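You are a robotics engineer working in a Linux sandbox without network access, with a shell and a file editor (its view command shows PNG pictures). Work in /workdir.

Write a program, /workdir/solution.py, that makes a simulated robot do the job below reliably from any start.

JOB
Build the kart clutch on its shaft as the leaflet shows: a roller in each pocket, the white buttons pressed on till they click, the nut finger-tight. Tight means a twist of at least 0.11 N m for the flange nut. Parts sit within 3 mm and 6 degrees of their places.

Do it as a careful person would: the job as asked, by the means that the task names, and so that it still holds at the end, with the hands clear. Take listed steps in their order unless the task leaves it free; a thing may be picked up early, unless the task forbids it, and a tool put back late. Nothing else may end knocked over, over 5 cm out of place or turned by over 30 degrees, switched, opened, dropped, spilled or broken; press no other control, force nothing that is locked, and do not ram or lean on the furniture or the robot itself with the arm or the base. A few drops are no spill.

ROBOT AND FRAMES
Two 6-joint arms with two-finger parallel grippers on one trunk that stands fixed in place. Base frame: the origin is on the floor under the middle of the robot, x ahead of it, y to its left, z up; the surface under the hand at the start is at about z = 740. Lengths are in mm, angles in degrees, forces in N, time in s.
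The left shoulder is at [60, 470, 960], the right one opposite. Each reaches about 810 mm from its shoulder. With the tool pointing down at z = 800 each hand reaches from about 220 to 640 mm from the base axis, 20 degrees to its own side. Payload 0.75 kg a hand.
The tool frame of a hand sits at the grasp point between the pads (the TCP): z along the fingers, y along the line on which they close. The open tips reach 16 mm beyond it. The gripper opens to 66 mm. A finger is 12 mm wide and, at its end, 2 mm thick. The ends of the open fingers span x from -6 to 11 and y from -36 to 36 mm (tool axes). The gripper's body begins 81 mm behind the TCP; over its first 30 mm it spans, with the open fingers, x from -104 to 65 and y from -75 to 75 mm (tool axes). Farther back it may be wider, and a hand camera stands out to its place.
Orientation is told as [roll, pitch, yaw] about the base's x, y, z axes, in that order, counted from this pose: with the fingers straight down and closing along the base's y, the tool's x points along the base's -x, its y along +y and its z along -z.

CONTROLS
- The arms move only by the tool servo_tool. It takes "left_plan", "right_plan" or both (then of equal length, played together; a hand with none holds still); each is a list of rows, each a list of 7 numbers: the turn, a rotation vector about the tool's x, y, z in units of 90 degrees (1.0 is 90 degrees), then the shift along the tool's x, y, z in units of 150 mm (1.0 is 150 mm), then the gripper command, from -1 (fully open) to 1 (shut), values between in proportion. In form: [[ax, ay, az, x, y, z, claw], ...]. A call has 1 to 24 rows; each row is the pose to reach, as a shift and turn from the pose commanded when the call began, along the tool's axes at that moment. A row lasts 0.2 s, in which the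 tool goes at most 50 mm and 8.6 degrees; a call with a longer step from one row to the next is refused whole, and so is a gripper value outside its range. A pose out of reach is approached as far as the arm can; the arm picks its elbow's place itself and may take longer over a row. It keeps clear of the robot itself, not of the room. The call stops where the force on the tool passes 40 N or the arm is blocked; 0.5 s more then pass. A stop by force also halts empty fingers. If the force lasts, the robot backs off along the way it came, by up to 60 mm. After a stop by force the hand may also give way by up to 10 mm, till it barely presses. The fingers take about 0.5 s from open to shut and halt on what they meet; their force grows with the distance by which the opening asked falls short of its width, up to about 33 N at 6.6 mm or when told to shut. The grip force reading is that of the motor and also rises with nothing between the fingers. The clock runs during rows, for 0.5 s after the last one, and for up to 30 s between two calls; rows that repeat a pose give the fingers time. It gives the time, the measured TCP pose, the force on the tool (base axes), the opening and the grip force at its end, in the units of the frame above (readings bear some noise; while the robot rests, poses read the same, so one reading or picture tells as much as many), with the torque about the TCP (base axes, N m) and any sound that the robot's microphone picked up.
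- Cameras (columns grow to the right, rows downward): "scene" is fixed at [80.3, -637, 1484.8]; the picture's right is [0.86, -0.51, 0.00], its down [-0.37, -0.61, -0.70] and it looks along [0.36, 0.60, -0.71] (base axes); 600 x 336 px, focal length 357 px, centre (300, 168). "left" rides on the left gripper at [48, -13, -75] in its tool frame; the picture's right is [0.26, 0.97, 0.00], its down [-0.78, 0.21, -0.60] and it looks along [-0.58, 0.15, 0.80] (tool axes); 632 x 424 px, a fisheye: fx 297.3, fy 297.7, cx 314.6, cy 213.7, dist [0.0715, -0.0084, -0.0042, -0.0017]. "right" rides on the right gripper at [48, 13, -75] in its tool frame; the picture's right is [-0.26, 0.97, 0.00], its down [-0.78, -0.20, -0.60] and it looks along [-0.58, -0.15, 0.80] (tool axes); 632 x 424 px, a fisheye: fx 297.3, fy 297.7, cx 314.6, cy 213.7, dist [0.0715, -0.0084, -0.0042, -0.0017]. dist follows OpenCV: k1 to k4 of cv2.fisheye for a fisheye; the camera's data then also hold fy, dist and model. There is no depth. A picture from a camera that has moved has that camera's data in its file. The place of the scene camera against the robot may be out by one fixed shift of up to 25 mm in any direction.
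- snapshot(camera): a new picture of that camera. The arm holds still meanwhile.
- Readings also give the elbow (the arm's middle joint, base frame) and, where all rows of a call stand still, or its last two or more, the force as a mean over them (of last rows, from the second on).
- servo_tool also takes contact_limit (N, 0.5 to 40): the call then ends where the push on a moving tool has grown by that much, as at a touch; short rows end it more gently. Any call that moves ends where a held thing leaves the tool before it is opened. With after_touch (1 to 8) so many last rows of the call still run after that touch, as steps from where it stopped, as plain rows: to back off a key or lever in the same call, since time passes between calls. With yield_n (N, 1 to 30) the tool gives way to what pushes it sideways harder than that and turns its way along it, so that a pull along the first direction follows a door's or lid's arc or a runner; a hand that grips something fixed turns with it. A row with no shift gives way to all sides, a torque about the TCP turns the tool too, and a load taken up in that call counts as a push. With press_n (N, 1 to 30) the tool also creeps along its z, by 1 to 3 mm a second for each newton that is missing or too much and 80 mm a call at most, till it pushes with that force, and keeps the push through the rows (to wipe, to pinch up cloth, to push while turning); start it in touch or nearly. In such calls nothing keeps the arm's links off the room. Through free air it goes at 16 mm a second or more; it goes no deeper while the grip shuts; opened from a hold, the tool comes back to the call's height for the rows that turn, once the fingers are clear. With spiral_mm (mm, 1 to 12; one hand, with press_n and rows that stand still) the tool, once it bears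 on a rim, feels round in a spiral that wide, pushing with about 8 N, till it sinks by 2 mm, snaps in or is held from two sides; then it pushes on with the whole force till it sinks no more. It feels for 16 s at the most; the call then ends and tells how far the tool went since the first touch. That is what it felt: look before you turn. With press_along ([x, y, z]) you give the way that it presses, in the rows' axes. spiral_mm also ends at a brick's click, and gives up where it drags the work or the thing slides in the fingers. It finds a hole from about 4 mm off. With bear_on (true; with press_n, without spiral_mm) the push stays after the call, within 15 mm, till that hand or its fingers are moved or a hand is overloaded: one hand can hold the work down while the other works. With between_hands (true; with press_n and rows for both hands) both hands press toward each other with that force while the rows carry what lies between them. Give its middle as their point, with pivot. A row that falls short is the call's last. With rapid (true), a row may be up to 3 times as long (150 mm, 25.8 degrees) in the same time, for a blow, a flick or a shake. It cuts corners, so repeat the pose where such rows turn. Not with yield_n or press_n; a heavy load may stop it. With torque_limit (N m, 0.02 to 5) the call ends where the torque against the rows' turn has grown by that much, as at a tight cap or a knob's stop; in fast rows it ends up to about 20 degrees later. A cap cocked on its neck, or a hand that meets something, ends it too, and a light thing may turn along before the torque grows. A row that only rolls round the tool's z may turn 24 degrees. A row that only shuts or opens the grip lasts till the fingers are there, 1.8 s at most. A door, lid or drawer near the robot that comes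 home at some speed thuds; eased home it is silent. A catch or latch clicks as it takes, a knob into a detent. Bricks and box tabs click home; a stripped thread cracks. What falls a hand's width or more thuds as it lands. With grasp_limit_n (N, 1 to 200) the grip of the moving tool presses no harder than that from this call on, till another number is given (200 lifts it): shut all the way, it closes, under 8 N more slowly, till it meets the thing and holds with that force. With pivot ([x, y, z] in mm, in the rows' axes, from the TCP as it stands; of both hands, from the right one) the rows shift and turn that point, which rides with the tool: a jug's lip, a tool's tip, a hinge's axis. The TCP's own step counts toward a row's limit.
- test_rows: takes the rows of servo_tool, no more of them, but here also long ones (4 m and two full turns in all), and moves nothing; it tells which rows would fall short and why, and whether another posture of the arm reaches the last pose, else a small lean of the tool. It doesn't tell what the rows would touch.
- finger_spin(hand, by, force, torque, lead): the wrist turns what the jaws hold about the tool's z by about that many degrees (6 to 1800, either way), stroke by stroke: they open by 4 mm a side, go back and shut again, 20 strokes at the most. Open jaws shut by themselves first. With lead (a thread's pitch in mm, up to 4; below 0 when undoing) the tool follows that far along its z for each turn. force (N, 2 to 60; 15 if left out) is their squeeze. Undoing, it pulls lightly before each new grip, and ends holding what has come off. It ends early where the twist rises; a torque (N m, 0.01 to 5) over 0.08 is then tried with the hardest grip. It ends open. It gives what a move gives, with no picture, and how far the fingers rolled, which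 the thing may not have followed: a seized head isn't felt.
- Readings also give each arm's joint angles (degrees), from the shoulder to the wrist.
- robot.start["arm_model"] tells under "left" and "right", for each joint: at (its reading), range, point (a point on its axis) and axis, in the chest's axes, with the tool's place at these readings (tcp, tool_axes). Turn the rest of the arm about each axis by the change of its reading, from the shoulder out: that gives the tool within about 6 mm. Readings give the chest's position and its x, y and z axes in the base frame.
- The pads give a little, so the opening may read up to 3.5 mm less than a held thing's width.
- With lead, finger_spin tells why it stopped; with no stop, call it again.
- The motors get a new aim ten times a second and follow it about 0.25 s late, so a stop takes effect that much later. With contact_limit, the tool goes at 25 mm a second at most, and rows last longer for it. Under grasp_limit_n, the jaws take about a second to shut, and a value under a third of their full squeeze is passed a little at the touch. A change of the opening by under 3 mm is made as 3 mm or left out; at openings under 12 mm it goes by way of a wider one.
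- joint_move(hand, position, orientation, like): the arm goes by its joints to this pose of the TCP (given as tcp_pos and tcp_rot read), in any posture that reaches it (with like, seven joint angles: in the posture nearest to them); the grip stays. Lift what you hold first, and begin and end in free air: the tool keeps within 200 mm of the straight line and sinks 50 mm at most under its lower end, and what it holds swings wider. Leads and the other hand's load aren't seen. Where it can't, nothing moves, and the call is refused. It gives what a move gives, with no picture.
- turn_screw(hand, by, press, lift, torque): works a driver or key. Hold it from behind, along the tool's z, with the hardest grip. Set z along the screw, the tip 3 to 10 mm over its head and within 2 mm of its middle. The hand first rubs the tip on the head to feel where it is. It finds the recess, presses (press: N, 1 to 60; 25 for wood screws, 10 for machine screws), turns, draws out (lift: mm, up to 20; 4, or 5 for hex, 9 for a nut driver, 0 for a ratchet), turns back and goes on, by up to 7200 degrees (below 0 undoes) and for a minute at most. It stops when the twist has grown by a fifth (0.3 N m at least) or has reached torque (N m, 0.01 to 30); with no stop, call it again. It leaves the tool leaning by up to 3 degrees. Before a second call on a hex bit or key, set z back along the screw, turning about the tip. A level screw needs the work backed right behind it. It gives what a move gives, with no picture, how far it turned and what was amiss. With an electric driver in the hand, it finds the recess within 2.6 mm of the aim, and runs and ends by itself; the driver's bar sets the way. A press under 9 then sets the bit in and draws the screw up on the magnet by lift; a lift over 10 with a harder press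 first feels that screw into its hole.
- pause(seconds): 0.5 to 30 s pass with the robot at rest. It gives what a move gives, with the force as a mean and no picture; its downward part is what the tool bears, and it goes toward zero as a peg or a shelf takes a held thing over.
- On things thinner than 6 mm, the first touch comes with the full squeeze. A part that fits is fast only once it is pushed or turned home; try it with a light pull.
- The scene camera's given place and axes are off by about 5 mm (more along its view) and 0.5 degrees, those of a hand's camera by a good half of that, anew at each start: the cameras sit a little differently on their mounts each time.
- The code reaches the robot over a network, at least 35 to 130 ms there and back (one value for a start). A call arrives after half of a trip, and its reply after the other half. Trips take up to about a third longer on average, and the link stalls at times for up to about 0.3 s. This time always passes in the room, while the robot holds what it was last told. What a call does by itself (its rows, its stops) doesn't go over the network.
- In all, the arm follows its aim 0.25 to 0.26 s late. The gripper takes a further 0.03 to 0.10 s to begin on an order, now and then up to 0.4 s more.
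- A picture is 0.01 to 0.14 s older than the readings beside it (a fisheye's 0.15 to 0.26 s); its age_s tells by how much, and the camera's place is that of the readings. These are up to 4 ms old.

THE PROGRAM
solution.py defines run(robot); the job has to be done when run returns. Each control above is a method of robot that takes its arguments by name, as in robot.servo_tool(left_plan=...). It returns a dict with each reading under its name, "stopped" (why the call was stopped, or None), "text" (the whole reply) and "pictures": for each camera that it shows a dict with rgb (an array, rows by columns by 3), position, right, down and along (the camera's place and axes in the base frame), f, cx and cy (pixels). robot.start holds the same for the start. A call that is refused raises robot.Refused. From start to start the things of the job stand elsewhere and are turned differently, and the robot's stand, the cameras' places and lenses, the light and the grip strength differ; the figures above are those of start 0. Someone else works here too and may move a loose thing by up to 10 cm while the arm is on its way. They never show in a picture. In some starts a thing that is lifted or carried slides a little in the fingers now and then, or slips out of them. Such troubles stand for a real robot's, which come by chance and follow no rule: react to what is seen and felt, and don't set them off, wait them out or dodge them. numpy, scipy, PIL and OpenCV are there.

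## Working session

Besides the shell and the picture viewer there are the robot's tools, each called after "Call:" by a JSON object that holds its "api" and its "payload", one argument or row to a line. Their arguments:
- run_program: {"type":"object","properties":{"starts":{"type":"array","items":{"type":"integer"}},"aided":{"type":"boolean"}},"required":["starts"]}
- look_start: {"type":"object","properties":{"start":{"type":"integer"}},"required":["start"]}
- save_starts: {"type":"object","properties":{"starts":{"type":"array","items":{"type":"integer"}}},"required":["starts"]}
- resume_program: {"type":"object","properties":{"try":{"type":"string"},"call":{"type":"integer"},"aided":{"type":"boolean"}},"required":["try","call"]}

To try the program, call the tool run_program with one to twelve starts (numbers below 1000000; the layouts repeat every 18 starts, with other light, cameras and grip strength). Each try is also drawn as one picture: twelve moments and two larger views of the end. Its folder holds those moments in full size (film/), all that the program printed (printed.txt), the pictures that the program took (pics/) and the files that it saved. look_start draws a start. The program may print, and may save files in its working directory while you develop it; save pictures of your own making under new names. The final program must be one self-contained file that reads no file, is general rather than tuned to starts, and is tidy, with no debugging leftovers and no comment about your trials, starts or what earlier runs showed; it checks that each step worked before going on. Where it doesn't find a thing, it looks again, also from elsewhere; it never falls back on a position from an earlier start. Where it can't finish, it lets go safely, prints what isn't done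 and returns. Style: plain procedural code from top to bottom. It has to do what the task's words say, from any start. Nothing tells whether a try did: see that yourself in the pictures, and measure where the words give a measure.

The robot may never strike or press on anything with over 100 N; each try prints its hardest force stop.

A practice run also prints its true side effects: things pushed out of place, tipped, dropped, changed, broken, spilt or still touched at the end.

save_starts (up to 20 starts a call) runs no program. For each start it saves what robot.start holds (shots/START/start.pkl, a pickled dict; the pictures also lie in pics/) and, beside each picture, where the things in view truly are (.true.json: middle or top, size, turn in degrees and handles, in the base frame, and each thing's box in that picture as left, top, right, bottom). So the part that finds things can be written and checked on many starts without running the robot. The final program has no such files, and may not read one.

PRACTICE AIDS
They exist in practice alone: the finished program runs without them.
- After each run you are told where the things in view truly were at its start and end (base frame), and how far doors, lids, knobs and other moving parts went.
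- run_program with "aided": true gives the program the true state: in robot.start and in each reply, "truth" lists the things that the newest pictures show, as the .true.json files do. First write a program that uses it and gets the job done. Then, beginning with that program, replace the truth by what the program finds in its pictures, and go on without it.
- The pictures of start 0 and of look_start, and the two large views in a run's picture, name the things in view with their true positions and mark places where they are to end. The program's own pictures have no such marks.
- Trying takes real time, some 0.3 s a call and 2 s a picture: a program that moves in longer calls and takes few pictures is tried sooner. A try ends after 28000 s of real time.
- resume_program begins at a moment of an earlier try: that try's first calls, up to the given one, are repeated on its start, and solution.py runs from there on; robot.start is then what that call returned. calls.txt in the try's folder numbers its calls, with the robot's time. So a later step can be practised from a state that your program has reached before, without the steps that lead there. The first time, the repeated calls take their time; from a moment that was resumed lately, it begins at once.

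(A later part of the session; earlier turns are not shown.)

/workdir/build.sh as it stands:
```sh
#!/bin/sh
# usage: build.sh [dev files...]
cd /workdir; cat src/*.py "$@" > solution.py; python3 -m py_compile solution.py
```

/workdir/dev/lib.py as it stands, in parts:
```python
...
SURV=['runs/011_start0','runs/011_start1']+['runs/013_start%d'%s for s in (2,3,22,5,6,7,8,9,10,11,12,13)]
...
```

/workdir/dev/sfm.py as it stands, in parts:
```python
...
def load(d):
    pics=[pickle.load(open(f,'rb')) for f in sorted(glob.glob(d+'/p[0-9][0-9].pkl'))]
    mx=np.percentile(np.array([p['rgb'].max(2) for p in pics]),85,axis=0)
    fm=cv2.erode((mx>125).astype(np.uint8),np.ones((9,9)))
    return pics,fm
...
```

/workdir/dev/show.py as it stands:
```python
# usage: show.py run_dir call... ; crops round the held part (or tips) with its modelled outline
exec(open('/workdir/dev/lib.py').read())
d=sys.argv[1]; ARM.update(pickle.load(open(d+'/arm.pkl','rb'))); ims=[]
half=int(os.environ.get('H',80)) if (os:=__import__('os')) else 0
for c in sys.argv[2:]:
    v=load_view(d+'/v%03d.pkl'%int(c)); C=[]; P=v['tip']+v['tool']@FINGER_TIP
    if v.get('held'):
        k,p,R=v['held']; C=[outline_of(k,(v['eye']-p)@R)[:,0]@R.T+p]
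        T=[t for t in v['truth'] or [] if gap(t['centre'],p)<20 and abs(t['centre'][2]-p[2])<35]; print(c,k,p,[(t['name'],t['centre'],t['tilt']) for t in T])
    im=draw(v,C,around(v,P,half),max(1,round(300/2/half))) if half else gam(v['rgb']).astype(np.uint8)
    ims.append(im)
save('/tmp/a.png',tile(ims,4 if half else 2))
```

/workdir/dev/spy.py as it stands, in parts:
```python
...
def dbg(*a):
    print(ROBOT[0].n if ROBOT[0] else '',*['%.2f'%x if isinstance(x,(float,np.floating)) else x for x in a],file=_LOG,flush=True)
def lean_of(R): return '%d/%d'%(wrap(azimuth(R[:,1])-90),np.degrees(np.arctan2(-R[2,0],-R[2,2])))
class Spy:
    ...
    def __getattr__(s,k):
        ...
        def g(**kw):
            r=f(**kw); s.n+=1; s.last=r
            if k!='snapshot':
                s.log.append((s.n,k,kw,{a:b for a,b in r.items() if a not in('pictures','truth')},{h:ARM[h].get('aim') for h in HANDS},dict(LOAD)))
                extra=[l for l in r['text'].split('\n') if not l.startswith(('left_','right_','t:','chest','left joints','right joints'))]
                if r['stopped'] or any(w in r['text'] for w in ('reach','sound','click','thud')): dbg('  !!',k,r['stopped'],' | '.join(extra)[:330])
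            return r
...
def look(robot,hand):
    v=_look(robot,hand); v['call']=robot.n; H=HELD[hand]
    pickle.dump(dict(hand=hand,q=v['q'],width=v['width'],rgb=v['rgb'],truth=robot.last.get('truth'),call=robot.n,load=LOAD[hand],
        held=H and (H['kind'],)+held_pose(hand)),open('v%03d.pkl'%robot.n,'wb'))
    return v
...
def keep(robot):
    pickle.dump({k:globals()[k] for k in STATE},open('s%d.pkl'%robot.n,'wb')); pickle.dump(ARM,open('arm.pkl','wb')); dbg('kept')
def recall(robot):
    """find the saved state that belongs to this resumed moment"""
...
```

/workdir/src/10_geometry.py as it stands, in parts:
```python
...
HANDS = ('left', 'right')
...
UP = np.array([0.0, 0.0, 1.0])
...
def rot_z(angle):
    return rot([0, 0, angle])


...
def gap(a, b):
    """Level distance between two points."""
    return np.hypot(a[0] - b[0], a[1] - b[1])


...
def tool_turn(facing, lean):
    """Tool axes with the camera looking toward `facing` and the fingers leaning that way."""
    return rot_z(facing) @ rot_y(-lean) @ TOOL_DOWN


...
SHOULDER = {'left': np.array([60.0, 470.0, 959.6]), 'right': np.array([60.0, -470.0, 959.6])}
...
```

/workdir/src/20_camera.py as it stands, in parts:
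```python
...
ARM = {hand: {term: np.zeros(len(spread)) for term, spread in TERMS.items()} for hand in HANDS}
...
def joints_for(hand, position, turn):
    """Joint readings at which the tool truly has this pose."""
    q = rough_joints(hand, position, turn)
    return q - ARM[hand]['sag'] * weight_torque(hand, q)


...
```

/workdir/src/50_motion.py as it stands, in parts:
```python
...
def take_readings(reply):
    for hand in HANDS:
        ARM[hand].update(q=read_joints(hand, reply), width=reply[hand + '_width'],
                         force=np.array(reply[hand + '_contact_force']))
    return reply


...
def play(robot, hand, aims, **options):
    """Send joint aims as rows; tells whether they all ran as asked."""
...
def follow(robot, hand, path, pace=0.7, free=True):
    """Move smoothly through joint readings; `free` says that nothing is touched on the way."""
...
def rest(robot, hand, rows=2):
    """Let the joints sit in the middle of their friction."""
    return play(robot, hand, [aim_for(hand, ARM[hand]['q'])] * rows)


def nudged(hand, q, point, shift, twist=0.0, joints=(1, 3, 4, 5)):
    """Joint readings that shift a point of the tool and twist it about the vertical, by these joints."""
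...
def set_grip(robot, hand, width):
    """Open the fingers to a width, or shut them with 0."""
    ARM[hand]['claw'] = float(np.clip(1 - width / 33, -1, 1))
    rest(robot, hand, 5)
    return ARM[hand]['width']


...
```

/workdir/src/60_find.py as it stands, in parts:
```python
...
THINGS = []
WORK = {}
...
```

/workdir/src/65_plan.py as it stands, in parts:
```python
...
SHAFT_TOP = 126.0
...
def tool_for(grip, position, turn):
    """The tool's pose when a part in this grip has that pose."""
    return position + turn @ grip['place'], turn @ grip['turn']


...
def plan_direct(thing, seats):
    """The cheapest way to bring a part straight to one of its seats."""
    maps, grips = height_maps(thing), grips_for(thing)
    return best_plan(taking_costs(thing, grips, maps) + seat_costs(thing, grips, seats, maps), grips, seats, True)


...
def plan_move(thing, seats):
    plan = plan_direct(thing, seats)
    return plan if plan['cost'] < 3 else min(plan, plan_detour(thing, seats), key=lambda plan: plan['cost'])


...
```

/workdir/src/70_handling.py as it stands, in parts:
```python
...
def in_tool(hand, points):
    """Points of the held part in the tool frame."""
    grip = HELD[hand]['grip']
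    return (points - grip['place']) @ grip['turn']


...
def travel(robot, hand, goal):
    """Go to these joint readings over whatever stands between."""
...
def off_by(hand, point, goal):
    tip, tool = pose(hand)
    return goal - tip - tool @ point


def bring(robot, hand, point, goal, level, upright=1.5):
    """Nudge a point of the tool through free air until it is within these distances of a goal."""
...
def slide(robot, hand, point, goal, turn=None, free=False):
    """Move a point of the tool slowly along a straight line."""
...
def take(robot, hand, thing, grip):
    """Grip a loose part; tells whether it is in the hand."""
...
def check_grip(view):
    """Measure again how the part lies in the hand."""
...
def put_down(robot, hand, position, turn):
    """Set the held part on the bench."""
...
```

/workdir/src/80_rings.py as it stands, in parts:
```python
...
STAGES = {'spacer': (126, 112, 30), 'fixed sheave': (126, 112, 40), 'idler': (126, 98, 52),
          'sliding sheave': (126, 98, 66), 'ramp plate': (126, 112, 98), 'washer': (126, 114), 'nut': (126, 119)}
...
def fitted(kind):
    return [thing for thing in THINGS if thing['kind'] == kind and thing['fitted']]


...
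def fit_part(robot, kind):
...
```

```bash
cd /workdir; grep -A28 '^264 t:' runs/018_start5/dbg.txt | cut -c1-200 | head -30; ls runs/018_start5/v*; H=90 python3 dev/show.py runs/018_start5 247 253 266 269 302 308 312 317 391 396 409 417 2>&1 | cut -c1-220
```

```text
264 t: 561.8
left_tcp_pos: [364.5, 470.0, 1068.6]
left_tcp_rot: [0.3, -0.4, 0.2]
left_contact_force: [-0.1, -0.7, -0.5]
left_mean force: [0.05, 0.19, 0.52]
left_ft_torque: [-0.03, 0.01, -0.01]
left_width: 42.1
left_grip_force: 0.1
left_joint angles: [0.2, -10.6, 0.0, 100.1, -0.3, 90.1, 0.4]
left_elbow: [63.0, 469.9, 1265.9]
right_tcp_pos: [485.6, -154.7, 845.2]
right_tcp_rot: [2.9, 48.3, -86.2]
right_contact_force: [-3.9, -1.5, 32.2]
right_mean force: [-3.69, -0.76, 31.48]
right_ft_torque: [0.46, 0.13, 0.03]
right_width: 11.9
right_grip_force: 33.1
right_joint angles: [21.3, 36.0, 0.0, 93.3, 63.9, 50.9, 65.7]
right_elbow: [269.0, -388.1, 1168.1]
right joints allow a turn about the tool's z of: [110.0, -240.0]
chest position: [-0.5, 0.1, 960.0]
chest axes: [[1.0, 0.0, 0.0005], [0.0, 1.0, -0.0002], [-0.0005, 0.0002, 1.0]]
274 sheave [-1.4 -1.9 66. ] -4.44 0.61
274 kept
274 == button right 2.21 True 46/35 -180/-55
278 sight button [-0.3  1.1  0. ] 177.22 0.64 1.18
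278 == button right 3.55 False 13/10 -60/10
281 sight button [ 1.1 -0.1  0. ] 0.10 0.60 None
283 bring 1 [0.9 0.2 0.4]
runs/018_start5/v235.pkl
runs/018_start5/v242.pkl
runs/018_start5/v247.pkl
runs/018_start5/v253.pkl
runs/018_start5/v266.pkl
runs/018_start5/v269.pkl
runs/018_start5/v274.pkl
runs/018_start5/v278.pkl
runs/018_start5/v281.pkl
runs/018_start5/v289.pkl
runs/018_start5/v299.pkl
runs/018_start5/v302.pkl
runs/018_start5/v308.pkl
runs/018_start5/v312.pkl
runs/018_start5/v317.pkl
runs/018_start5/v320.pkl
runs/018_start5/v326.pkl
runs/018_start5/v329.pkl
runs/018_start5/v339.pkl
runs/018_start5/v342.pkl
runs/018_start5/v347.pkl
runs/018_start5/v350.pkl
runs/018_start5/v354.pkl
runs/018_start5/v357.pkl
runs/018_start5/v370.pkl
runs/018_start5/v373.pkl
runs/018_start5/v378.pkl
runs/018_start5/v382.pkl
runs/018_start5/v387.pkl
runs/018_start5/v391.pkl
runs/018_start5/v396.pkl
runs/018_start5/v409.pkl
runs/018_start5/v412.pkl
runs/018_start5/v417.pkl
247 button [ 483.47 -139.03  855.76] [('slide button', [477.0, -138.0, 858.0], 0)]
253 button [ 486.88 -141.39  853.53] [('slide button', [481.0, -141.0, 856.0], 0)]
266 button [ 489.75 -142.63  834.16] [('slide button', [484.0, -142.0, 837.0], 2)]
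269 button [ 487.63 -142.67  835.46] [('slide button', [482.0, -142.0, 839.0], 1)]
312 button [ 417.44 -139.8   855.98] [('slide button', [413.0, -138.0, 855.0], 3)]
317 button [ 412.28 -138.42  853.64] [('slide button', [415.0, -137.0, 853.0], 2)]
391 button [ 448.96 -204.88  855.9 ] [('slide button', [444.0, -203.0, 850.0], 4)]
396 button [ 454.48 -203.57  852.72] [('slide button', [451.0, -202.0, 852.0], 3)]
409 button [ 450.59 -195.96  828.77] [('slide button', [447.0, -194.0, 829.0], 1)]
```

View /tmp/a.png

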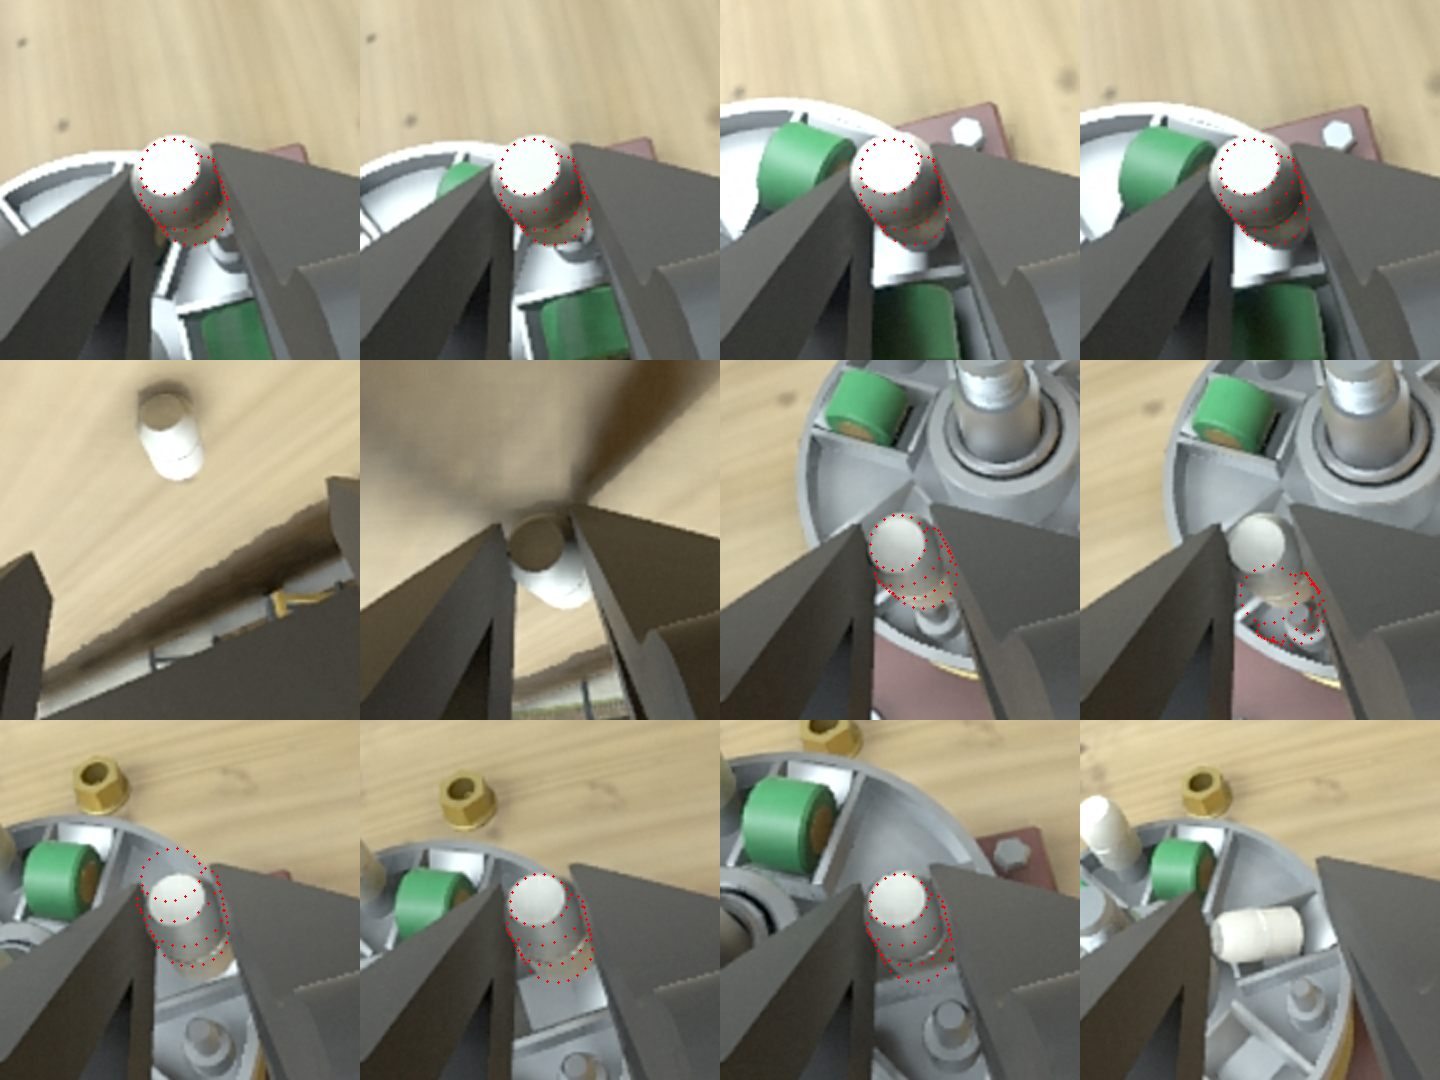

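```bash
cd /workdir; cat > /tmp/t.py <<'E'
exec(open('/workdir/dev/lib.py').read())
L=pickle.load(open('runs/018_start5/log.pkl','rb'))
keys=set(); lines=set()
for n,k,kw,r,*_ in L:
    keys|=set(r)
    for l in r['text'].split('\n'):
        if not l.startswith(('left_','right_','t:','chest','left joints','right joints')): lines.add((n,l))
print(keys); print(lines)
for d in ('017','018'):
  for f in sorted(glob.glob('runs/%s_start5/v*.pkl'%d)):
    v=pickle.load(open(f,'rb'))
    if v['call']>245 and v['call']<330:
        print(d,v['call'],[(t['name'][6:],t['centre'],t['tilt'],t['foot_top_z']) for t in v['truth'] if t['name'] in('slide button','sliding sheave') and t['centre'][2]>800 and (t['name']!='slide button' or t['centre'][0]>470)])
E
python3 /tmp/t.py | cut -c1-220; sed -n 250,268p runs/018_start5/calls.txt | cut -c1-200; cat runs/018_start5/printed.txt
```

```text
{'left_tcp_rot', 'left_grip_force', 'right_tcp_pos', 'right_contact_force', 'left_joint angles', 'left_tcp_pos', 'right_ft_torque', 'heard', 'left_width', 'chest axes', 'right_joint angles', 'right_tcp_rot', 'right_elbow
{(263, 'heard: snap')}
017 249 [('g sheave', [445.0, -161.0, 822.0], 0, [806.0, 838.0]), ('button', [482.0, -139.0, 854.0], 1, [843.0, 865.0])]
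017 252 [('g sheave', [446.0, -161.0, 822.0], 0, [806.0, 838.0]), ('button', [483.0, -138.0, 848.0], 0, [837.0, 859.0])]
017 262 [('g sheave', [445.0, -160.0, 823.0], 4, [802.0, 844.0]), ('button', [483.0, -139.0, 838.0], 1, [828.0, 849.0])]
017 267 [('g sheave', [444.0, -161.0, 822.0], 0, [806.0, 838.0]), ('button', [481.0, -141.0, 840.0], 0, [829.0, 850.0])]
017 271 [('g sheave', [444.0, -161.0, 822.0], 0, [806.0, 838.0]), ('button', [481.0, -141.0, 840.0], 0, [829.0, 850.0])]
017 279 [('g sheave', [444.0, -161.0, 822.0], 0, [806.0, 838.0]), ('button', [481.0, -141.0, 840.0], 0, [829.0, 850.0])]
017 283 [('g sheave', [444.0, -161.0, 822.0], 0, [806.0, 838.0]), ('button', [481.0, -141.0, 840.0], 0, [829.0, 850.0])]
017 288 [('g sheave', [444.0, -161.0, 822.0], 0, [806.0, 838.0]), ('button', [481.0, -141.0, 840.0], 0, [829.0, 850.0])]
017 291 [('g sheave', [444.0, -161.0, 822.0], 0, [806.0, 838.0]), ('button', [481.0, -142.0, 840.0], 0, [829.0, 850.0])]
017 296 [('g sheave', [444.0, -161.0, 822.0], 0, [806.0, 838.0]), ('button', [481.0, -142.0, 840.0], 0, [829.0, 850.0])]
017 299 [('g sheave', [444.0, -161.0, 822.0], 0, [806.0, 838.0]), ('button', [482.0, -143.0, 840.0], 0, [829.0, 850.0])]
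017 307 [('g sheave', [444.0, -161.0, 822.0], 0, [806.0, 838.0]), ('button', [482.0, -144.0, 840.0], 0, [829.0, 850.0])]
017 310 [('g sheave', [444.0, -161.0, 822.0], 1, [805.0, 839.0]), ('button', [483.0, -145.0, 840.0], 1, [830.0, 851.0])]
017 320 [('g sheave', [445.0, -161.0, 822.0], 1, [805.0, 839.0]), ('button', [484.0, -147.0, 840.0], 1, [830.0, 851.0])]
017 325 [('g sheave', [445.0, -161.0, 822.0], 0, [806.0, 838.0]), ('button', [485.0, -148.0, 840.0], 0, [829.0, 850.0])]
017 329 [('g sheave', [445.0, -161.0, 822.0], 0, [806.0, 838.0]), ('button', [485.0, -148.0, 840.0], 0, [829.0, 850.0])]
018 247 [('g sheave', [445.0, -161.0, 822.0], 0, [806.0, 838.0]), ('button', [477.0, -138.0, 858.0], 0, [847.0, 868.0])]
018 253 [('g sheave', [445.0, -161.0, 822.0], 0, [806.0, 838.0]), ('button', [481.0, -141.0, 856.0], 0, [845.0, 866.0])]
018 266 [('g sheave', [445.0, -160.0, 823.0], 3, [803.0, 842.0]), ('button', [484.0, -142.0, 837.0], 2, [827.0, 848.0])]
018 269 [('g sheave', [444.0, -161.0, 822.0], 0, [806.0, 838.0]), ('button', [482.0, -142.0, 839.0], 1, [828.0, 849.0])]
018 274 [('g sheave', [444.0, -161.0, 822.0], 0, [806.0, 838.0]), ('button', [481.0, -142.0, 839.0], 0, [828.0, 849.0])]
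018 278 [('g sheave', [444.0, -161.0, 822.0], 0, [806.0, 838.0]), ('button', [481.0, -142.0, 839.0], 0, [828.0, 849.0])]
018 281 [('g sheave', [444.0, -161.0, 822.0], 0, [806.0, 838.0]), ('button', [481.0, -142.0, 839.0], 0, [828.0, 849.0])]
018 289 [('g sheave', [444.0, -161.0, 822.0], 0, [806.0, 838.0]), ('button', [481.0, -142.0, 839.0], 0, [828.0, 849.0])]
018 299 [('g sheave', [444.0, -161.0, 822.0], 0, [806.0, 838.0]), ('button', [481.0, -142.0, 839.0], 0, [828.0, 849.0])]
018 302 [('g sheave', [444.0, -161.0, 822.0], 0, [806.0, 838.0]), ('button', [481.0, -142.0, 839.0], 0, [828.0, 849.0])]
018 308 [('g sheave', [444.0, -161.0, 822.0], 0, [806.0, 838.0]), ('button', [481.0, -142.0, 839.0], 0, [828.0, 849.0])]
018 312 [('g sheave', [444.0, -161.0, 822.0], 0, [806.0, 838.0]), ('button', [481.0, -142.0, 839.0], 0, [828.0, 849.0])]
018 317 [('g sheave', [444.0, -161.0, 822.0], 0, [806.0, 838.0]), ('button', [481.0, -142.0, 839.0], 0, [828.0, 849.0])]
018 320 [('g sheave', [444.0, -160.0, 823.0], 3, [804.0, 842.0]), ('button', [482.0, -142.0, 840.0], 3, [829.0, 851.0])]
018 326 [('g sheave', [445.0, -161.0, 822.0], 0, [806.0, 838.0]), ('button', [483.0, -143.0, 839.0], 0, [828.0, 849.0])]
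018 329 [('g sheave', [444.0, -160.0, 823.0], 3, [804.0, 842.0]), ('button', [482.0, -143.0, 840.0], 3, [829.0, 851.0])]
250 536.6 s servo_tool
251 539.0 s servo_tool
252 540.0 s servo_tool
253 540.0 s snapshot
254 543.1 s servo_tool
255 545.5 s servo_tool
256 547.4 s servo_tool
257 549.2 s servo_tool
258 551.0 s servo_tool
259 552.8 s servo_tool
260 554.6 s servo_tool
261 556.4 s servo_tool
262 558.2 s servo_tool
263 560.0 s servo_tool
264 561.8 s servo_tool
265 563.0 s servo_tool
266 563.1 s snapshot
267 564.9 s servo_tool
268 565.9 s servo_tool
```

```bash
cd /workdir
python3 - <<'E'
p='dev/spy.py'; s=open(p).read()
s=s.replace("if r['stopped'] or any(w in r['text'] for w in ('reach','sound','click','thud')): dbg(","if r['stopped'] or extra: dbg(")
open(p,'w').write(s)
import pickle
L=pickle.load(open('runs/018_start5/log.pkl','rb'))
print([(n,r['heard']) for n,k,kw,r,*_ in L if 'heard' in r][:5], len([1 for n,k,kw,r,*_ in L if 'heard' in r]))
E
cat > dev/x8.py <<'E'
RESUME=('018',274)
def shaft_seats(kind):
    if kind=='ramp plate':
        return [(WORK['axis'] + 98 * UP, fitted('sliding sheave')[0]['turn']@rot_z(yaw)) for yaw in (0,120,240)]
    return [(WORK['axis'] + STAGES[kind][-1] * UP, rot_z(yaw)) for yaw in range(0, 360, 15)]
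_grips_for=grips_for
def grips_for(thing):
    if thing['kind']!='nut': return _grips_for(thing)
    return [dict(place=np.array([0,0,4.5+15.8]),turn=tool_turn(f,0),width=18,final=True) for f in range(30,390,60)]
def show(robot,tag):
    v=look(robot,'right'); dbg(tag,[(t['name'],t['centre'],t['yaw'],t['tilt'],t['foot_top_z']) for t in robot.last['truth'] if t['name'] in ('flange nut','thick washer','ramp plate')])
def run(robot):
    robot=Spy(robot,RESUME[1]); recall(robot)
    try:
        for kind in ['ramp plate','washer']:
            keep(robot); fit_part(robot,kind); show(robot,kind)
        keep(robot)
        thing = next(thing for thing in THINGS if thing['kind'] == 'nut')
        plan=plan_direct(thing,shaft_seats('nut')); hand=plan['hand']; dbg(plan['cost'],hand)
        take(robot,hand,thing,plan['grip'])
        axis=WORK['axis']
        place, tool = tool_for(thing['grip'], axis + (SHAFT_TOP + 8) * UP, plan['goal'][1])
        travel(robot, hand, joints_for(hand, place, tool))
        check_grip(look(robot,hand)); foot=in_tool(hand,np.zeros(3)); dbg('foot',foot)
        bring(robot, hand, foot, axis + (SHAFT_TOP + 4) * UP, 0.6, 2)
        show(robot,'over'); keep(robot)
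        slide(robot,hand,foot,axis+(SHAFT_TOP-5)*UP); dbg('on',off_by(hand,foot,axis+SHAFT_TOP*UP),ARM[hand]['force'])
        show(robot,'on'); keep(robot)
        for by in (60,180,360,720):
            r=take_readings(robot.finger_spin(hand=hand,by=by,force=15,torque=0.16,lead=1.75)); dbg('spun',off_by(hand,foot,axis+SHAFT_TOP*UP),ARM[hand]['q'],ARM[hand]['width'])
            p=robot.snapshot(camera=hand); dbg([(t['name'],t['centre'],t['yaw'],t['tilt'],t['foot_top_z']) for t in p['truth'] if t['name'] in ('flange nut','thick washer')])
    finally: pickle.dump(robot.log,open('log.pkl','wb'))
E
./build.sh dev/spy.py dev/x8.py
```

```text
[(263, 'snap')] 1
```

Call:
{"api": "resume_program", "payload": {
  "try": "018_start5",
  "call": 274,
  "aided": true
}}

```text
start 5: the program crashed; ended at 679 s after 59 calls; force stops 0; side effects: none; picture: runs/019_start5/film.png
truly, at the start (base frame, mm): shaft spacer middle [449.0, -14.0, 745.0], turned -79.0 degrees; fixed sheave middle [312.0, 64.0, 769.0], turned 73.0 degrees; idler bushing middle [557.0, -46.0, 747.0], turned 119.0 degrees; sliding sheave middle [462.0, 234.0, 756.0], turned -86.0 degrees; roller weight middle [469.0, -338.0, 757.0], turned 24.0 degrees; roller weight middle [486.0, -376.0, 757.0], turned 24.0 degrees; roller weight middle [503.0, -414.0, 757.0], turned 24.0 degrees; roller weight middle [515.0, -317.0, 757.0], turned 24.0 degrees; roller weight middle [532.0, -356.0, 757.0], turned 24.0 degrees; roller weight middle [549.0, -394.0, 757.0], turned 24.0 degrees; ramp plate middle [426.0, -579.0, 748.0], turned 147.0 degrees; thick washer middle [308.0, -238.0, 742.0], turned -34.0 degrees; slide button middle [394.0, -342.0, 746.0], turned -58.0 degrees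; slide button middle [544.0, -569.0, 746.0], turned -101.0 degrees; slide button middle [612.0, -294.0, 746.0], turned 42.0 degrees; flange nut middle [574.0, -168.0, 747.0], turned -154.0 degrees
truly, at the end (base frame, mm): fixed sheave middle [445.0, -160.0, 809.0], turned 72.0 degrees; sliding sheave middle [445.0, -161.0, 822.0], turned -124.0 degrees; roller weight middle [468.0, -338.0, 757.0], turned 24.0 degrees; roller weight middle [502.0, -415.0, 757.0], turned 24.0 degrees; roller weight middle [514.0, -318.0, 757.0], turned 24.0 degrees; roller weight middle [531.0, -356.0, 757.0], turned 24.0 degrees; ramp plate middle [445.0, -160.0, 846.0], turned 115.0 degrees; thick washer middle [444.0, -160.0, 856.0], turned -34.0 degrees; slide button middle [394.0, -342.0, 746.0], turned -58.0 degrees; slide button middle [482.0, -142.0, 839.0], turned -116.0 degrees; slide button middle [612.0, -294.0, 746.0], turned 42.0 degrees; flange nut middle [574.0, -168.0, 747.0], turned -154.0 degrees; leaflet middle [772.0, -151.0, 873.0], turned -93.0 degrees; roller rest middle [509.0, -366.0, 746.0], turned -66.0 degrees
Traceback (most recent call last):
  File "solution.py", line 1496, in run
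    place, tool = tool_for(thing['grip'], axis + (SHAFT_TOP + 8) * UP, plan['goal'][1])
                           ~~~~~^^^^^^^^
KeyError: 'grip'
```

```bash
cd /workdir; cut -c1-420 runs/019_start5/dbg.txt | grep -v 'axis by'
```

```text
274 recalled 0.92
274 kept
274 == ramp plate right 0.40 True 26/0 274
278 sight ramp plate [-1.4  0.2  0. ] 0.13 0.59 None
279 bring 0 [-0.7 -0.8  0.3]
280 down [0.3 0.2 0.2]
281 gripped [0.5 0.2 0.4] 29.50
283 in hand [-0.2  0.2  0. ] 0.60
285 hover [ 0.6 -0.4 -0.1]
287 regrip [ 0.1 -0.1  0.5] 0.38 0.65 0.63
291 bring 4 [0.2 0.1 1.2]
292 sink 118.00 [-1.1  1.2  0.9] [0.3 0.2 0.4]
293 sink 105.00 [-2.3  1.2 -7.7] [-2.9 -3.4  9.4]
303 ramp plate [('ramp plate', [445.0, -160.0, 846.0], 115.0, 0, [838.0, 854.0]), ('thick washer', [308.0, -238.0, 742.0], -34.0, 0, [740.0, 745.0]), ('flange nut', [574.0, -168.0, 747.0], -154.0, 0, [740.0, 754.0])]
303 kept
303 == washer right 0.01 True 59/0 303
306 sight washer [-0.8 -1.   0. ] 0.00 0.73 None
307 bring 0 [0.8 0.5 0.5]
308 down [ 0.  -0.3 -0.1]
309 gripped [-0.5 -0.7 -0.3] 31.00
311 in hand [ 0.7 -0.3  0. ] 0.61
312 hover [-2.1  0.1 -1.5]
314 regrip [-0.4  0.1  1.1] -0.04 0.58 0.55
315 bring 1 [-0.3  0.2 -0. ]
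316 sink 118.00 [ 1.3 -0.9 -0.3] [1.7 0.5 1.2]
317 sink 109 [ 0.9 -1.5 -5. ] [-2.6 -0.8  6.7]
327 washer [('ramp plate', [445.0, -160.0, 846.0], 115.0, 0, [838.0, 854.0]), ('thick washer', [444.0, -160.0, 856.0], -34.0, 0, [854.0, 859.0]), ('flange nut', [574.0, -168.0, 747.0], -154.0, 0, [740.0, 754.0])]
327 kept
327 inf left
330   !! servo_tool None left hand out of reach, approached as far as the arm can: row 9 (row 9: joint 2 at its end (1 is at the shoulder); short by 15.0 mm and 1.0 degrees)
333 sight nut [ 1.9 -3.2  0. ] 22.95 0.00 None
```

```bash
cd /workdir; ls runs | tail -3; ls runs/019_start5/*.pkl | tr '\n' ' '; cat > /tmp/t.py <<'E'
exec(open('/workdir/dev/lib.py').read())
import json
for d in SURV:
    W,TH=pickle.load(open(d+'/world.pkl','rb'))
    nut=[t for t in TH if t['kind']=='nut'][0]
    print(d[-7:],W['axis'][:2],'shaft',[round(gap(W['axis'],SHOULDER[h])) for h in HANDS],'nut',[round(gap(nut['position'],SHOULDER[h])) for h in HANDS])
for s in range(14,18):
    T=json.load(open('shots/%d/pics/000_scene.true.json'%s))
    T=T if isinstance(T,list) else T.get('things',T)
    print(s,[(t['name'],t['centre'][:2]) for t in T if t['name'] in('flange nut','shaft jig','jig','leaflet')])
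E
python3 /tmp/t.py
```

```text
017_start5
018_start5
019_start5
runs/019_start5/arm.pkl runs/019_start5/log.pkl runs/019_start5/s274.pkl runs/019_start5/s303.pkl runs/019_start5/s327.pkl runs/019_start5/v278.pkl runs/019_start5/v283.pkl runs/019_start5/v287.pkl runs/019_start5/v295.pkl runs/019_start5/v301.pkl runs/019_start5/v303.pkl runs/019_start5/v306.pkl runs/019_start5/v311.pkl runs/019_start5/v314.pkl runs/019_start5/v319.pkl runs/019_start5/v325.pkl runs/019_start5/v327.pkl runs/019_start5/v333.pkl _start0 [444.57 -67.47] shaft [661, 557] nut [772, 652]
_start1 [ 496.53 -158.3 ] shaft [765, 536] nut [1026, 607]
_start2 [ 443.89 -108.46] shaft [694, 527] nut [715, 332]
_start3 [ 502.98 -107.45] shaft [728, 572] nut [635, 627]
start22 [449.05 -58.72] shaft [656, 566] nut [767, 683]
_start5 [ 450.8  -160.37] shaft [742, 499] nut [823, 601]
_start6 [440.99  43.09] shaft [572, 639] nut [678, 578]
_start7 [446.59 -56.62] shaft [653, 566] nut [542, 519]
_start8 [502.44 -57.98] shaft [689, 605] nut [650, 518]
_start9 [ 497.75 -108.07] shaft [725, 568] nut [1072, 411]
start10 [ 492.12 -110.56] shaft [724, 562] nut [723, 696]
start11 [546.89 -59.75] shaft [720, 637] nut [570, 622]
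start12 [492.51  92.2 ] shaft [574, 709] nut [604, 823]
start13 [442.79 140.6 ] shaft [505, 721] nut [632, 752]
14 [('flange nut', [571.0, -435.0])]
15 [('flange nut', [246.0, -130.0])]
16 [('flange nut', [548.0, -245.0])]
17 [('flange nut', [290.0, -233.0])]
```

```bash
cd /workdir; cat > dev/x8.py <<'E'
RESUME=('019',327)
_grips_for=grips_for
def grips_for(thing):
    if thing['kind']!='nut': return _grips_for(thing)
    return [dict(place=np.array([0,0,4.5+15.8]),turn=tool_turn(f,0),width=18,final=True) for f in range(30,390,60) for _ in range(5)]+[dict(g,final=False) for g in _grips_for(thing) if g['final']]
def show(robot,tag):
    v=look(robot,'right'); dbg(tag,[(t['name'],t['centre'],t['yaw'],t['tilt'],t['foot_top_z']) for t in robot.last['truth'] if t['name'] in ('flange nut','thick washer')])
def run(robot):
    robot=Spy(robot,RESUME[1]); recall(robot)
    try:
        thing = next(thing for thing in THINGS if thing['kind'] == 'nut')
        for _ in range(4):
            plan=plan_move(thing,shaft_seats('nut')); hand=plan['hand']; dbg(plan['cost'],hand,plan['direct'],lean_of(thing['turn'] @ plan['grip']['turn']))
            if not take(robot,hand,thing,plan['grip']): continue
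            if plan['direct']: break
            put_down(robot,hand,*plan['goal'])
        axis=WORK['axis']
        place, tool = tool_for(thing['grip'], axis + (SHAFT_TOP + 8) * UP, plan['goal'][1])
        travel(robot, hand, joints_for(hand, place, tool))
        check_grip(look(robot,hand)); foot=in_tool(hand,np.zeros(3)); dbg('foot',foot)
        bring(robot, hand, foot, axis + (SHAFT_TOP + 4) * UP, 0.6, 2)
        show(robot,'over'); keep(robot)
        slide(robot,hand,foot,axis+(SHAFT_TOP-5)*UP); dbg('on',off_by(hand,foot,axis+SHAFT_TOP*UP),ARM[hand]['force'])
        show(robot,'on'); keep(robot)
        for by in (60,180,360,720):
            r=take_readings(robot.finger_spin(hand=hand,by=by,force=15,torque=0.16,lead=1.75)); dbg('spun',off_by(hand,foot,axis+SHAFT_TOP*UP),ARM[hand]['q'],ARM[hand]['width'],r['t'])
            p=robot.snapshot(camera=hand); dbg([(t['name'],t['centre'],t['yaw'],t['tilt'],t['foot_top_z']) for t in p['truth'] if t['name'] in ('flange nut','thick washer')])
    finally: pickle.dump(robot.log,open('log.pkl','wb'))
E
./build.sh dev/spy.py dev/x8.py
```

```text
(no output)
```

Call:
{"api": "resume_program", "payload": {
  "try": "019_start5",
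  "call": 327,
  "aided": true
}}

```text
start 5: the program ran to its end; ended at 916 s after 53 calls; force stops 0; side effects: cl washer is still touched; cl nut is still touched; picture: runs/020_start5/film.png
truly, at the start (base frame, mm): shaft spacer middle [449.0, -14.0, 745.0], turned -79.0 degrees; fixed sheave middle [312.0, 64.0, 769.0], turned 73.0 degrees; idler bushing middle [557.0, -46.0, 747.0], turned 119.0 degrees; sliding sheave middle [462.0, 234.0, 756.0], turned -86.0 degrees; roller weight middle [469.0, -338.0, 757.0], turned 24.0 degrees; roller weight middle [486.0, -376.0, 757.0], turned 24.0 degrees; roller weight middle [503.0, -414.0, 757.0], turned 24.0 degrees; roller weight middle [515.0, -317.0, 757.0], turned 24.0 degrees; roller weight middle [532.0, -356.0, 757.0], turned 24.0 degrees; roller weight middle [549.0, -394.0, 757.0], turned 24.0 degrees; ramp plate middle [426.0, -579.0, 748.0], turned 147.0 degrees; thick washer middle [308.0, -238.0, 742.0], turned -34.0 degrees; slide button middle [394.0, -342.0, 746.0], turned -58.0 degrees; slide button middle [544.0, -569.0, 746.0], turned -101.0 degrees; slide button middle [612.0, -294.0, 746.0], turned 42.0 degrees; flange nut middle [574.0, -168.0, 747.0], turned -154.0 degrees
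truly, at the end (base frame, mm): fixed sheave middle [445.0, -160.0, 809.0], turned 72.0 degrees; sliding sheave middle [445.0, -161.0, 822.0], turned -124.0 degrees; roller weight middle [502.0, -415.0, 757.0], turned 24.0 degrees; ramp plate middle [445.0, -160.0, 846.0], turned 114.0 degrees; thick washer middle [444.0, -160.0, 856.0], turned -163.0 degrees; slide button middle [394.0, -342.0, 746.0], turned -58.0 degrees; slide button middle [482.0, -142.0, 839.0], turned -116.0 degrees; slide button middle [612.0, -294.0, 746.0], turned 42.0 degrees; flange nut middle [445.0, -160.0, 871.0], turned -106.0 degrees; roller rest middle [509.0, -366.0, 746.0], turned -66.0 degrees; leaflet middle [772.0, -151.0, 873.0], turned -93.0 degrees
```

```bash
cd /workdir; cut -c1-460 runs/020_start5/dbg.txt | grep -v 'axis by'
```

```text
327 recalled 0.30
327 4.92 right False -72/-25
331 sight nut [-0.1  0.6  0. ] 9.13 0.65 None
332   !! servo_tool None right hand out of reach, approached as far as the arm can: row 9 (row 9: joint 2 at its end (1 is at the shoulder); short by 3.0 mm and 1.0 degrees)
335 bring 2 [ 0.4 -0.4 -0.9]
336 down [-0.6 -0.6 -4.5]
339 gripped [-1.6  0.1 -3.3] 18.40
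341 in hand [ 0.8 -0.2  0. ] 0.67
344 put down [-1.4  0.7  0.1]
346 0.40 right True 89/0
350 sight nut [-1.5  0.1  0. ] 2.54 0.64 None
351 bring 0 [ 1.1 -0.4 -0.3]
352 down [-0.2 -0.8 -1.1]
354 gripped [-0.9  0.5 -0.7] 18.00
356 in hand [ 0.1 -0.   0. ] 0.68
360 regrip [ 0.1  0.2 -1.1] -2.50 0.55 0.50
360 foot [-0.6  0.6 21.1]
367 bring 6 [1.4 0.5 1.4]
369 over [('thick washer', [444.0, -160.0, 856.0], -34.0, 0, [854.0, 859.0]), ('flange nut', [442.0, -162.0, 875.0], 177.0, 1, [868.0, 882.0])]
369 kept
370 on [ 1.2 -0.1  1.4] [-6.  -4.1  5.5]
372 on [('thick washer', [444.0, -160.0, 856.0], -34.0, 0, [854.0, 859.0]), ('flange nut', [445.0, -160.0, 872.0], 178.0, 0, [865.0, 879.0])]
372 kept
373   !! finger_spin None fingers rolled: 60.0 | strokes: 1
373 spun [1.8 0.1 1.4] [38.3 33.  75.3  0.5 73.9 66.8] 29.20 767.20
374 [('thick washer', [444.0, -160.0, 856.0], -34.0, 0, [854.0, 859.0]), ('flange nut', [445.0, -160.0, 872.0], 118.0, 0, [865.0, 879.0])]
375   !! finger_spin None fingers rolled: 140.0 | strokes: 3
375 spun [-2.1 -0.5 15.6] [ 38.   34.7  75.1   0.9  72.1 173.3] 65.90 831.50
376 [('thick washer', [445.0, -161.0, 856.0], -35.0, 0, [854.0, 859.0]), ('flange nut', [445.0, -160.0, 871.0], -61.0, 0, [864.0, 878.0])]
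377   !! finger_spin None fingers rolled: 180.0 | strokes: 4
377 spun [ 0.9  0.5 11.5] [ 37.8  33.9  75.8   1.6  72.4 152. ] 65.50 906.80
378 [('thick washer', [445.0, -159.0, 856.0], -161.0, 0, [854.0, 859.0]), ('flange nut', [445.0, -160.0, 871.0], -106.0, 0, [864.0, 878.0])]
379   !! finger_spin the jaws are shut, and hold nothing fingers rolled: 0.0 | strokes: 0 | stopped: the jaws are shut, and hold nothing
379 spun [ 0.   2.6 12.2] [ 37.7  33.9  75.9   1.3  72.4 152.4] 26.30 916.30
380 [('thick washer', [444.0, -160.0, 856.0], -163.0, 0, [853.0, 859.0]), ('flange nut', [445.0, -160.0, 871.0], -106.0, 0, [864.0, 878.0])]
```

```bash
cd /workdir
cat > dev/x9.py <<'E'
RESUME=('020',372)
def show(robot,tag):
    p=robot.snapshot(camera='right'); dbg(tag,[(t['name'][:6],t['centre'],t['yaw'],t['tilt'],t['foot_top_z']) for t in p['truth'] if t['name'] in ('flange nut','thick washer')])
def run(robot):
    robot=Spy(robot,RESUME[1]); recall(robot); hand='right'
    foot=in_tool(hand,np.zeros(3)); axis=WORK['axis']
    try:
        q0=ARM[hand]['q'].copy(); dbg(q0)
        for k in range(14):
            q=ARM[hand]['q'].copy(); q[5]=q0[5]+120
            aims=[ARM[hand]['aim']+np.eye(6)[5]*a for a in np.linspace(0,q[5]+0.4-ARM[hand]['aim'][5],21)[1:]]
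            ok=play(robot,hand,aims+aims[-1:]*3,torque_limit=0.2)
            dbg('turn',k,ok,ARM[hand]['q'][5]-q0[5],ARM[hand]['aim'][5]-q0[5],off_by(hand,foot,axis+126*UP),ARM[hand]['force'],str(robot.last[hand+'_ft_torque']),ARM[hand]['width'])
            show(robot,'')
            if not ok: keep(robot); break
            set_grip(robot,hand,28)
            q=ARM[hand]['q'].copy(); q[5]=q0[5]
            q=nudged(hand,q,foot,off_by(hand,foot,axis+(124.5-0.55*(k+1))*UP),joints=(1,3,4))
            follow(robot,hand,[q]); set_grip(robot,hand,0)
            dbg('back',off_by(hand,foot,axis+126*UP),ARM[hand]['force'],str(robot.last[hand+'_ft_torque']),ARM[hand]['width'])
        for k in range(3):
            a=ARM[hand]['aim'].copy()
            for j in range(8):
                a=a+np.eye(6)[5]*0.7
                play(robot,hand,[a]*3); dbg('step',ARM[hand]['q'][5]-q0[5],a[5]-q0[5],str(robot.last[hand+'_ft_torque']),ARM[hand]['width'],robot.last[hand+'_grip_force'])
                if abs(robot.last[hand+'_ft_torque'][2])>0.5: break
            else: continue
            break
        show(robot,'')
        rest(robot,hand); set_grip(robot,hand,30); slide(robot,hand,foot,axis+170*UP)
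    finally: pickle.dump(robot.log,open('log.pkl','wb'))
E
./build.sh dev/spy.py dev/x9.py
```

```text
(no output)
```

Call:
{"api": "resume_program", "payload": {
  "try": "020_start5",
  "call": 372,
  "aided": true
}}

```text
start 5: the program ran to its end; ended at 1013 s after 102 calls; force stops 0; side effects: none; picture: runs/021_start5/film.png
truly, at the start (base frame, mm): shaft spacer middle [449.0, -14.0, 745.0], turned -79.0 degrees; fixed sheave middle [312.0, 64.0, 769.0], turned 73.0 degrees; idler bushing middle [557.0, -46.0, 747.0], turned 119.0 degrees; sliding sheave middle [462.0, 234.0, 756.0], turned -86.0 degrees; roller weight middle [469.0, -338.0, 757.0], turned 24.0 degrees; roller weight middle [486.0, -376.0, 757.0], turned 24.0 degrees; roller weight middle [503.0, -414.0, 757.0], turned 24.0 degrees; roller weight middle [515.0, -317.0, 757.0], turned 24.0 degrees; roller weight middle [532.0, -356.0, 757.0], turned 24.0 degrees; roller weight middle [549.0, -394.0, 757.0], turned 24.0 degrees; ramp plate middle [426.0, -579.0, 748.0], turned 147.0 degrees; thick washer middle [308.0, -238.0, 742.0], turned -34.0 degrees; slide button middle [394.0, -342.0, 746.0], turned -58.0 degrees; slide button middle [544.0, -569.0, 746.0], turned -101.0 degrees; slide button middle [612.0, -294.0, 746.0], turned 42.0 degrees; flange nut middle [574.0, -168.0, 747.0], turned -154.0 degrees
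truly, at the end (base frame, mm): fixed sheave middle [445.0, -160.0, 809.0], turned 72.0 degrees; sliding sheave middle [445.0, -161.0, 822.0], turned -124.0 degrees; roller weight middle [468.0, -338.0, 757.0], turned 24.0 degrees; roller weight middle [502.0, -415.0, 757.0], turned 24.0 degrees; roller weight middle [514.0, -318.0, 757.0], turned 24.0 degrees; ramp plate middle [445.0, -160.0, 846.0], turned 115.0 degrees; thick washer middle [444.0, -161.0, 856.0], turned -27.0 degrees; slide button middle [394.0, -342.0, 746.0], turned -58.0 degrees; slide button middle [482.0, -142.0, 839.0], turned -116.0 degrees; flange nut middle [445.0, -160.0, 866.0], turned 178.0 degrees; roller rest middle [509.0, -366.0, 746.0], turned -66.0 degrees; leaflet middle [772.0, -151.0, 873.0], turned -93.0 degrees
```

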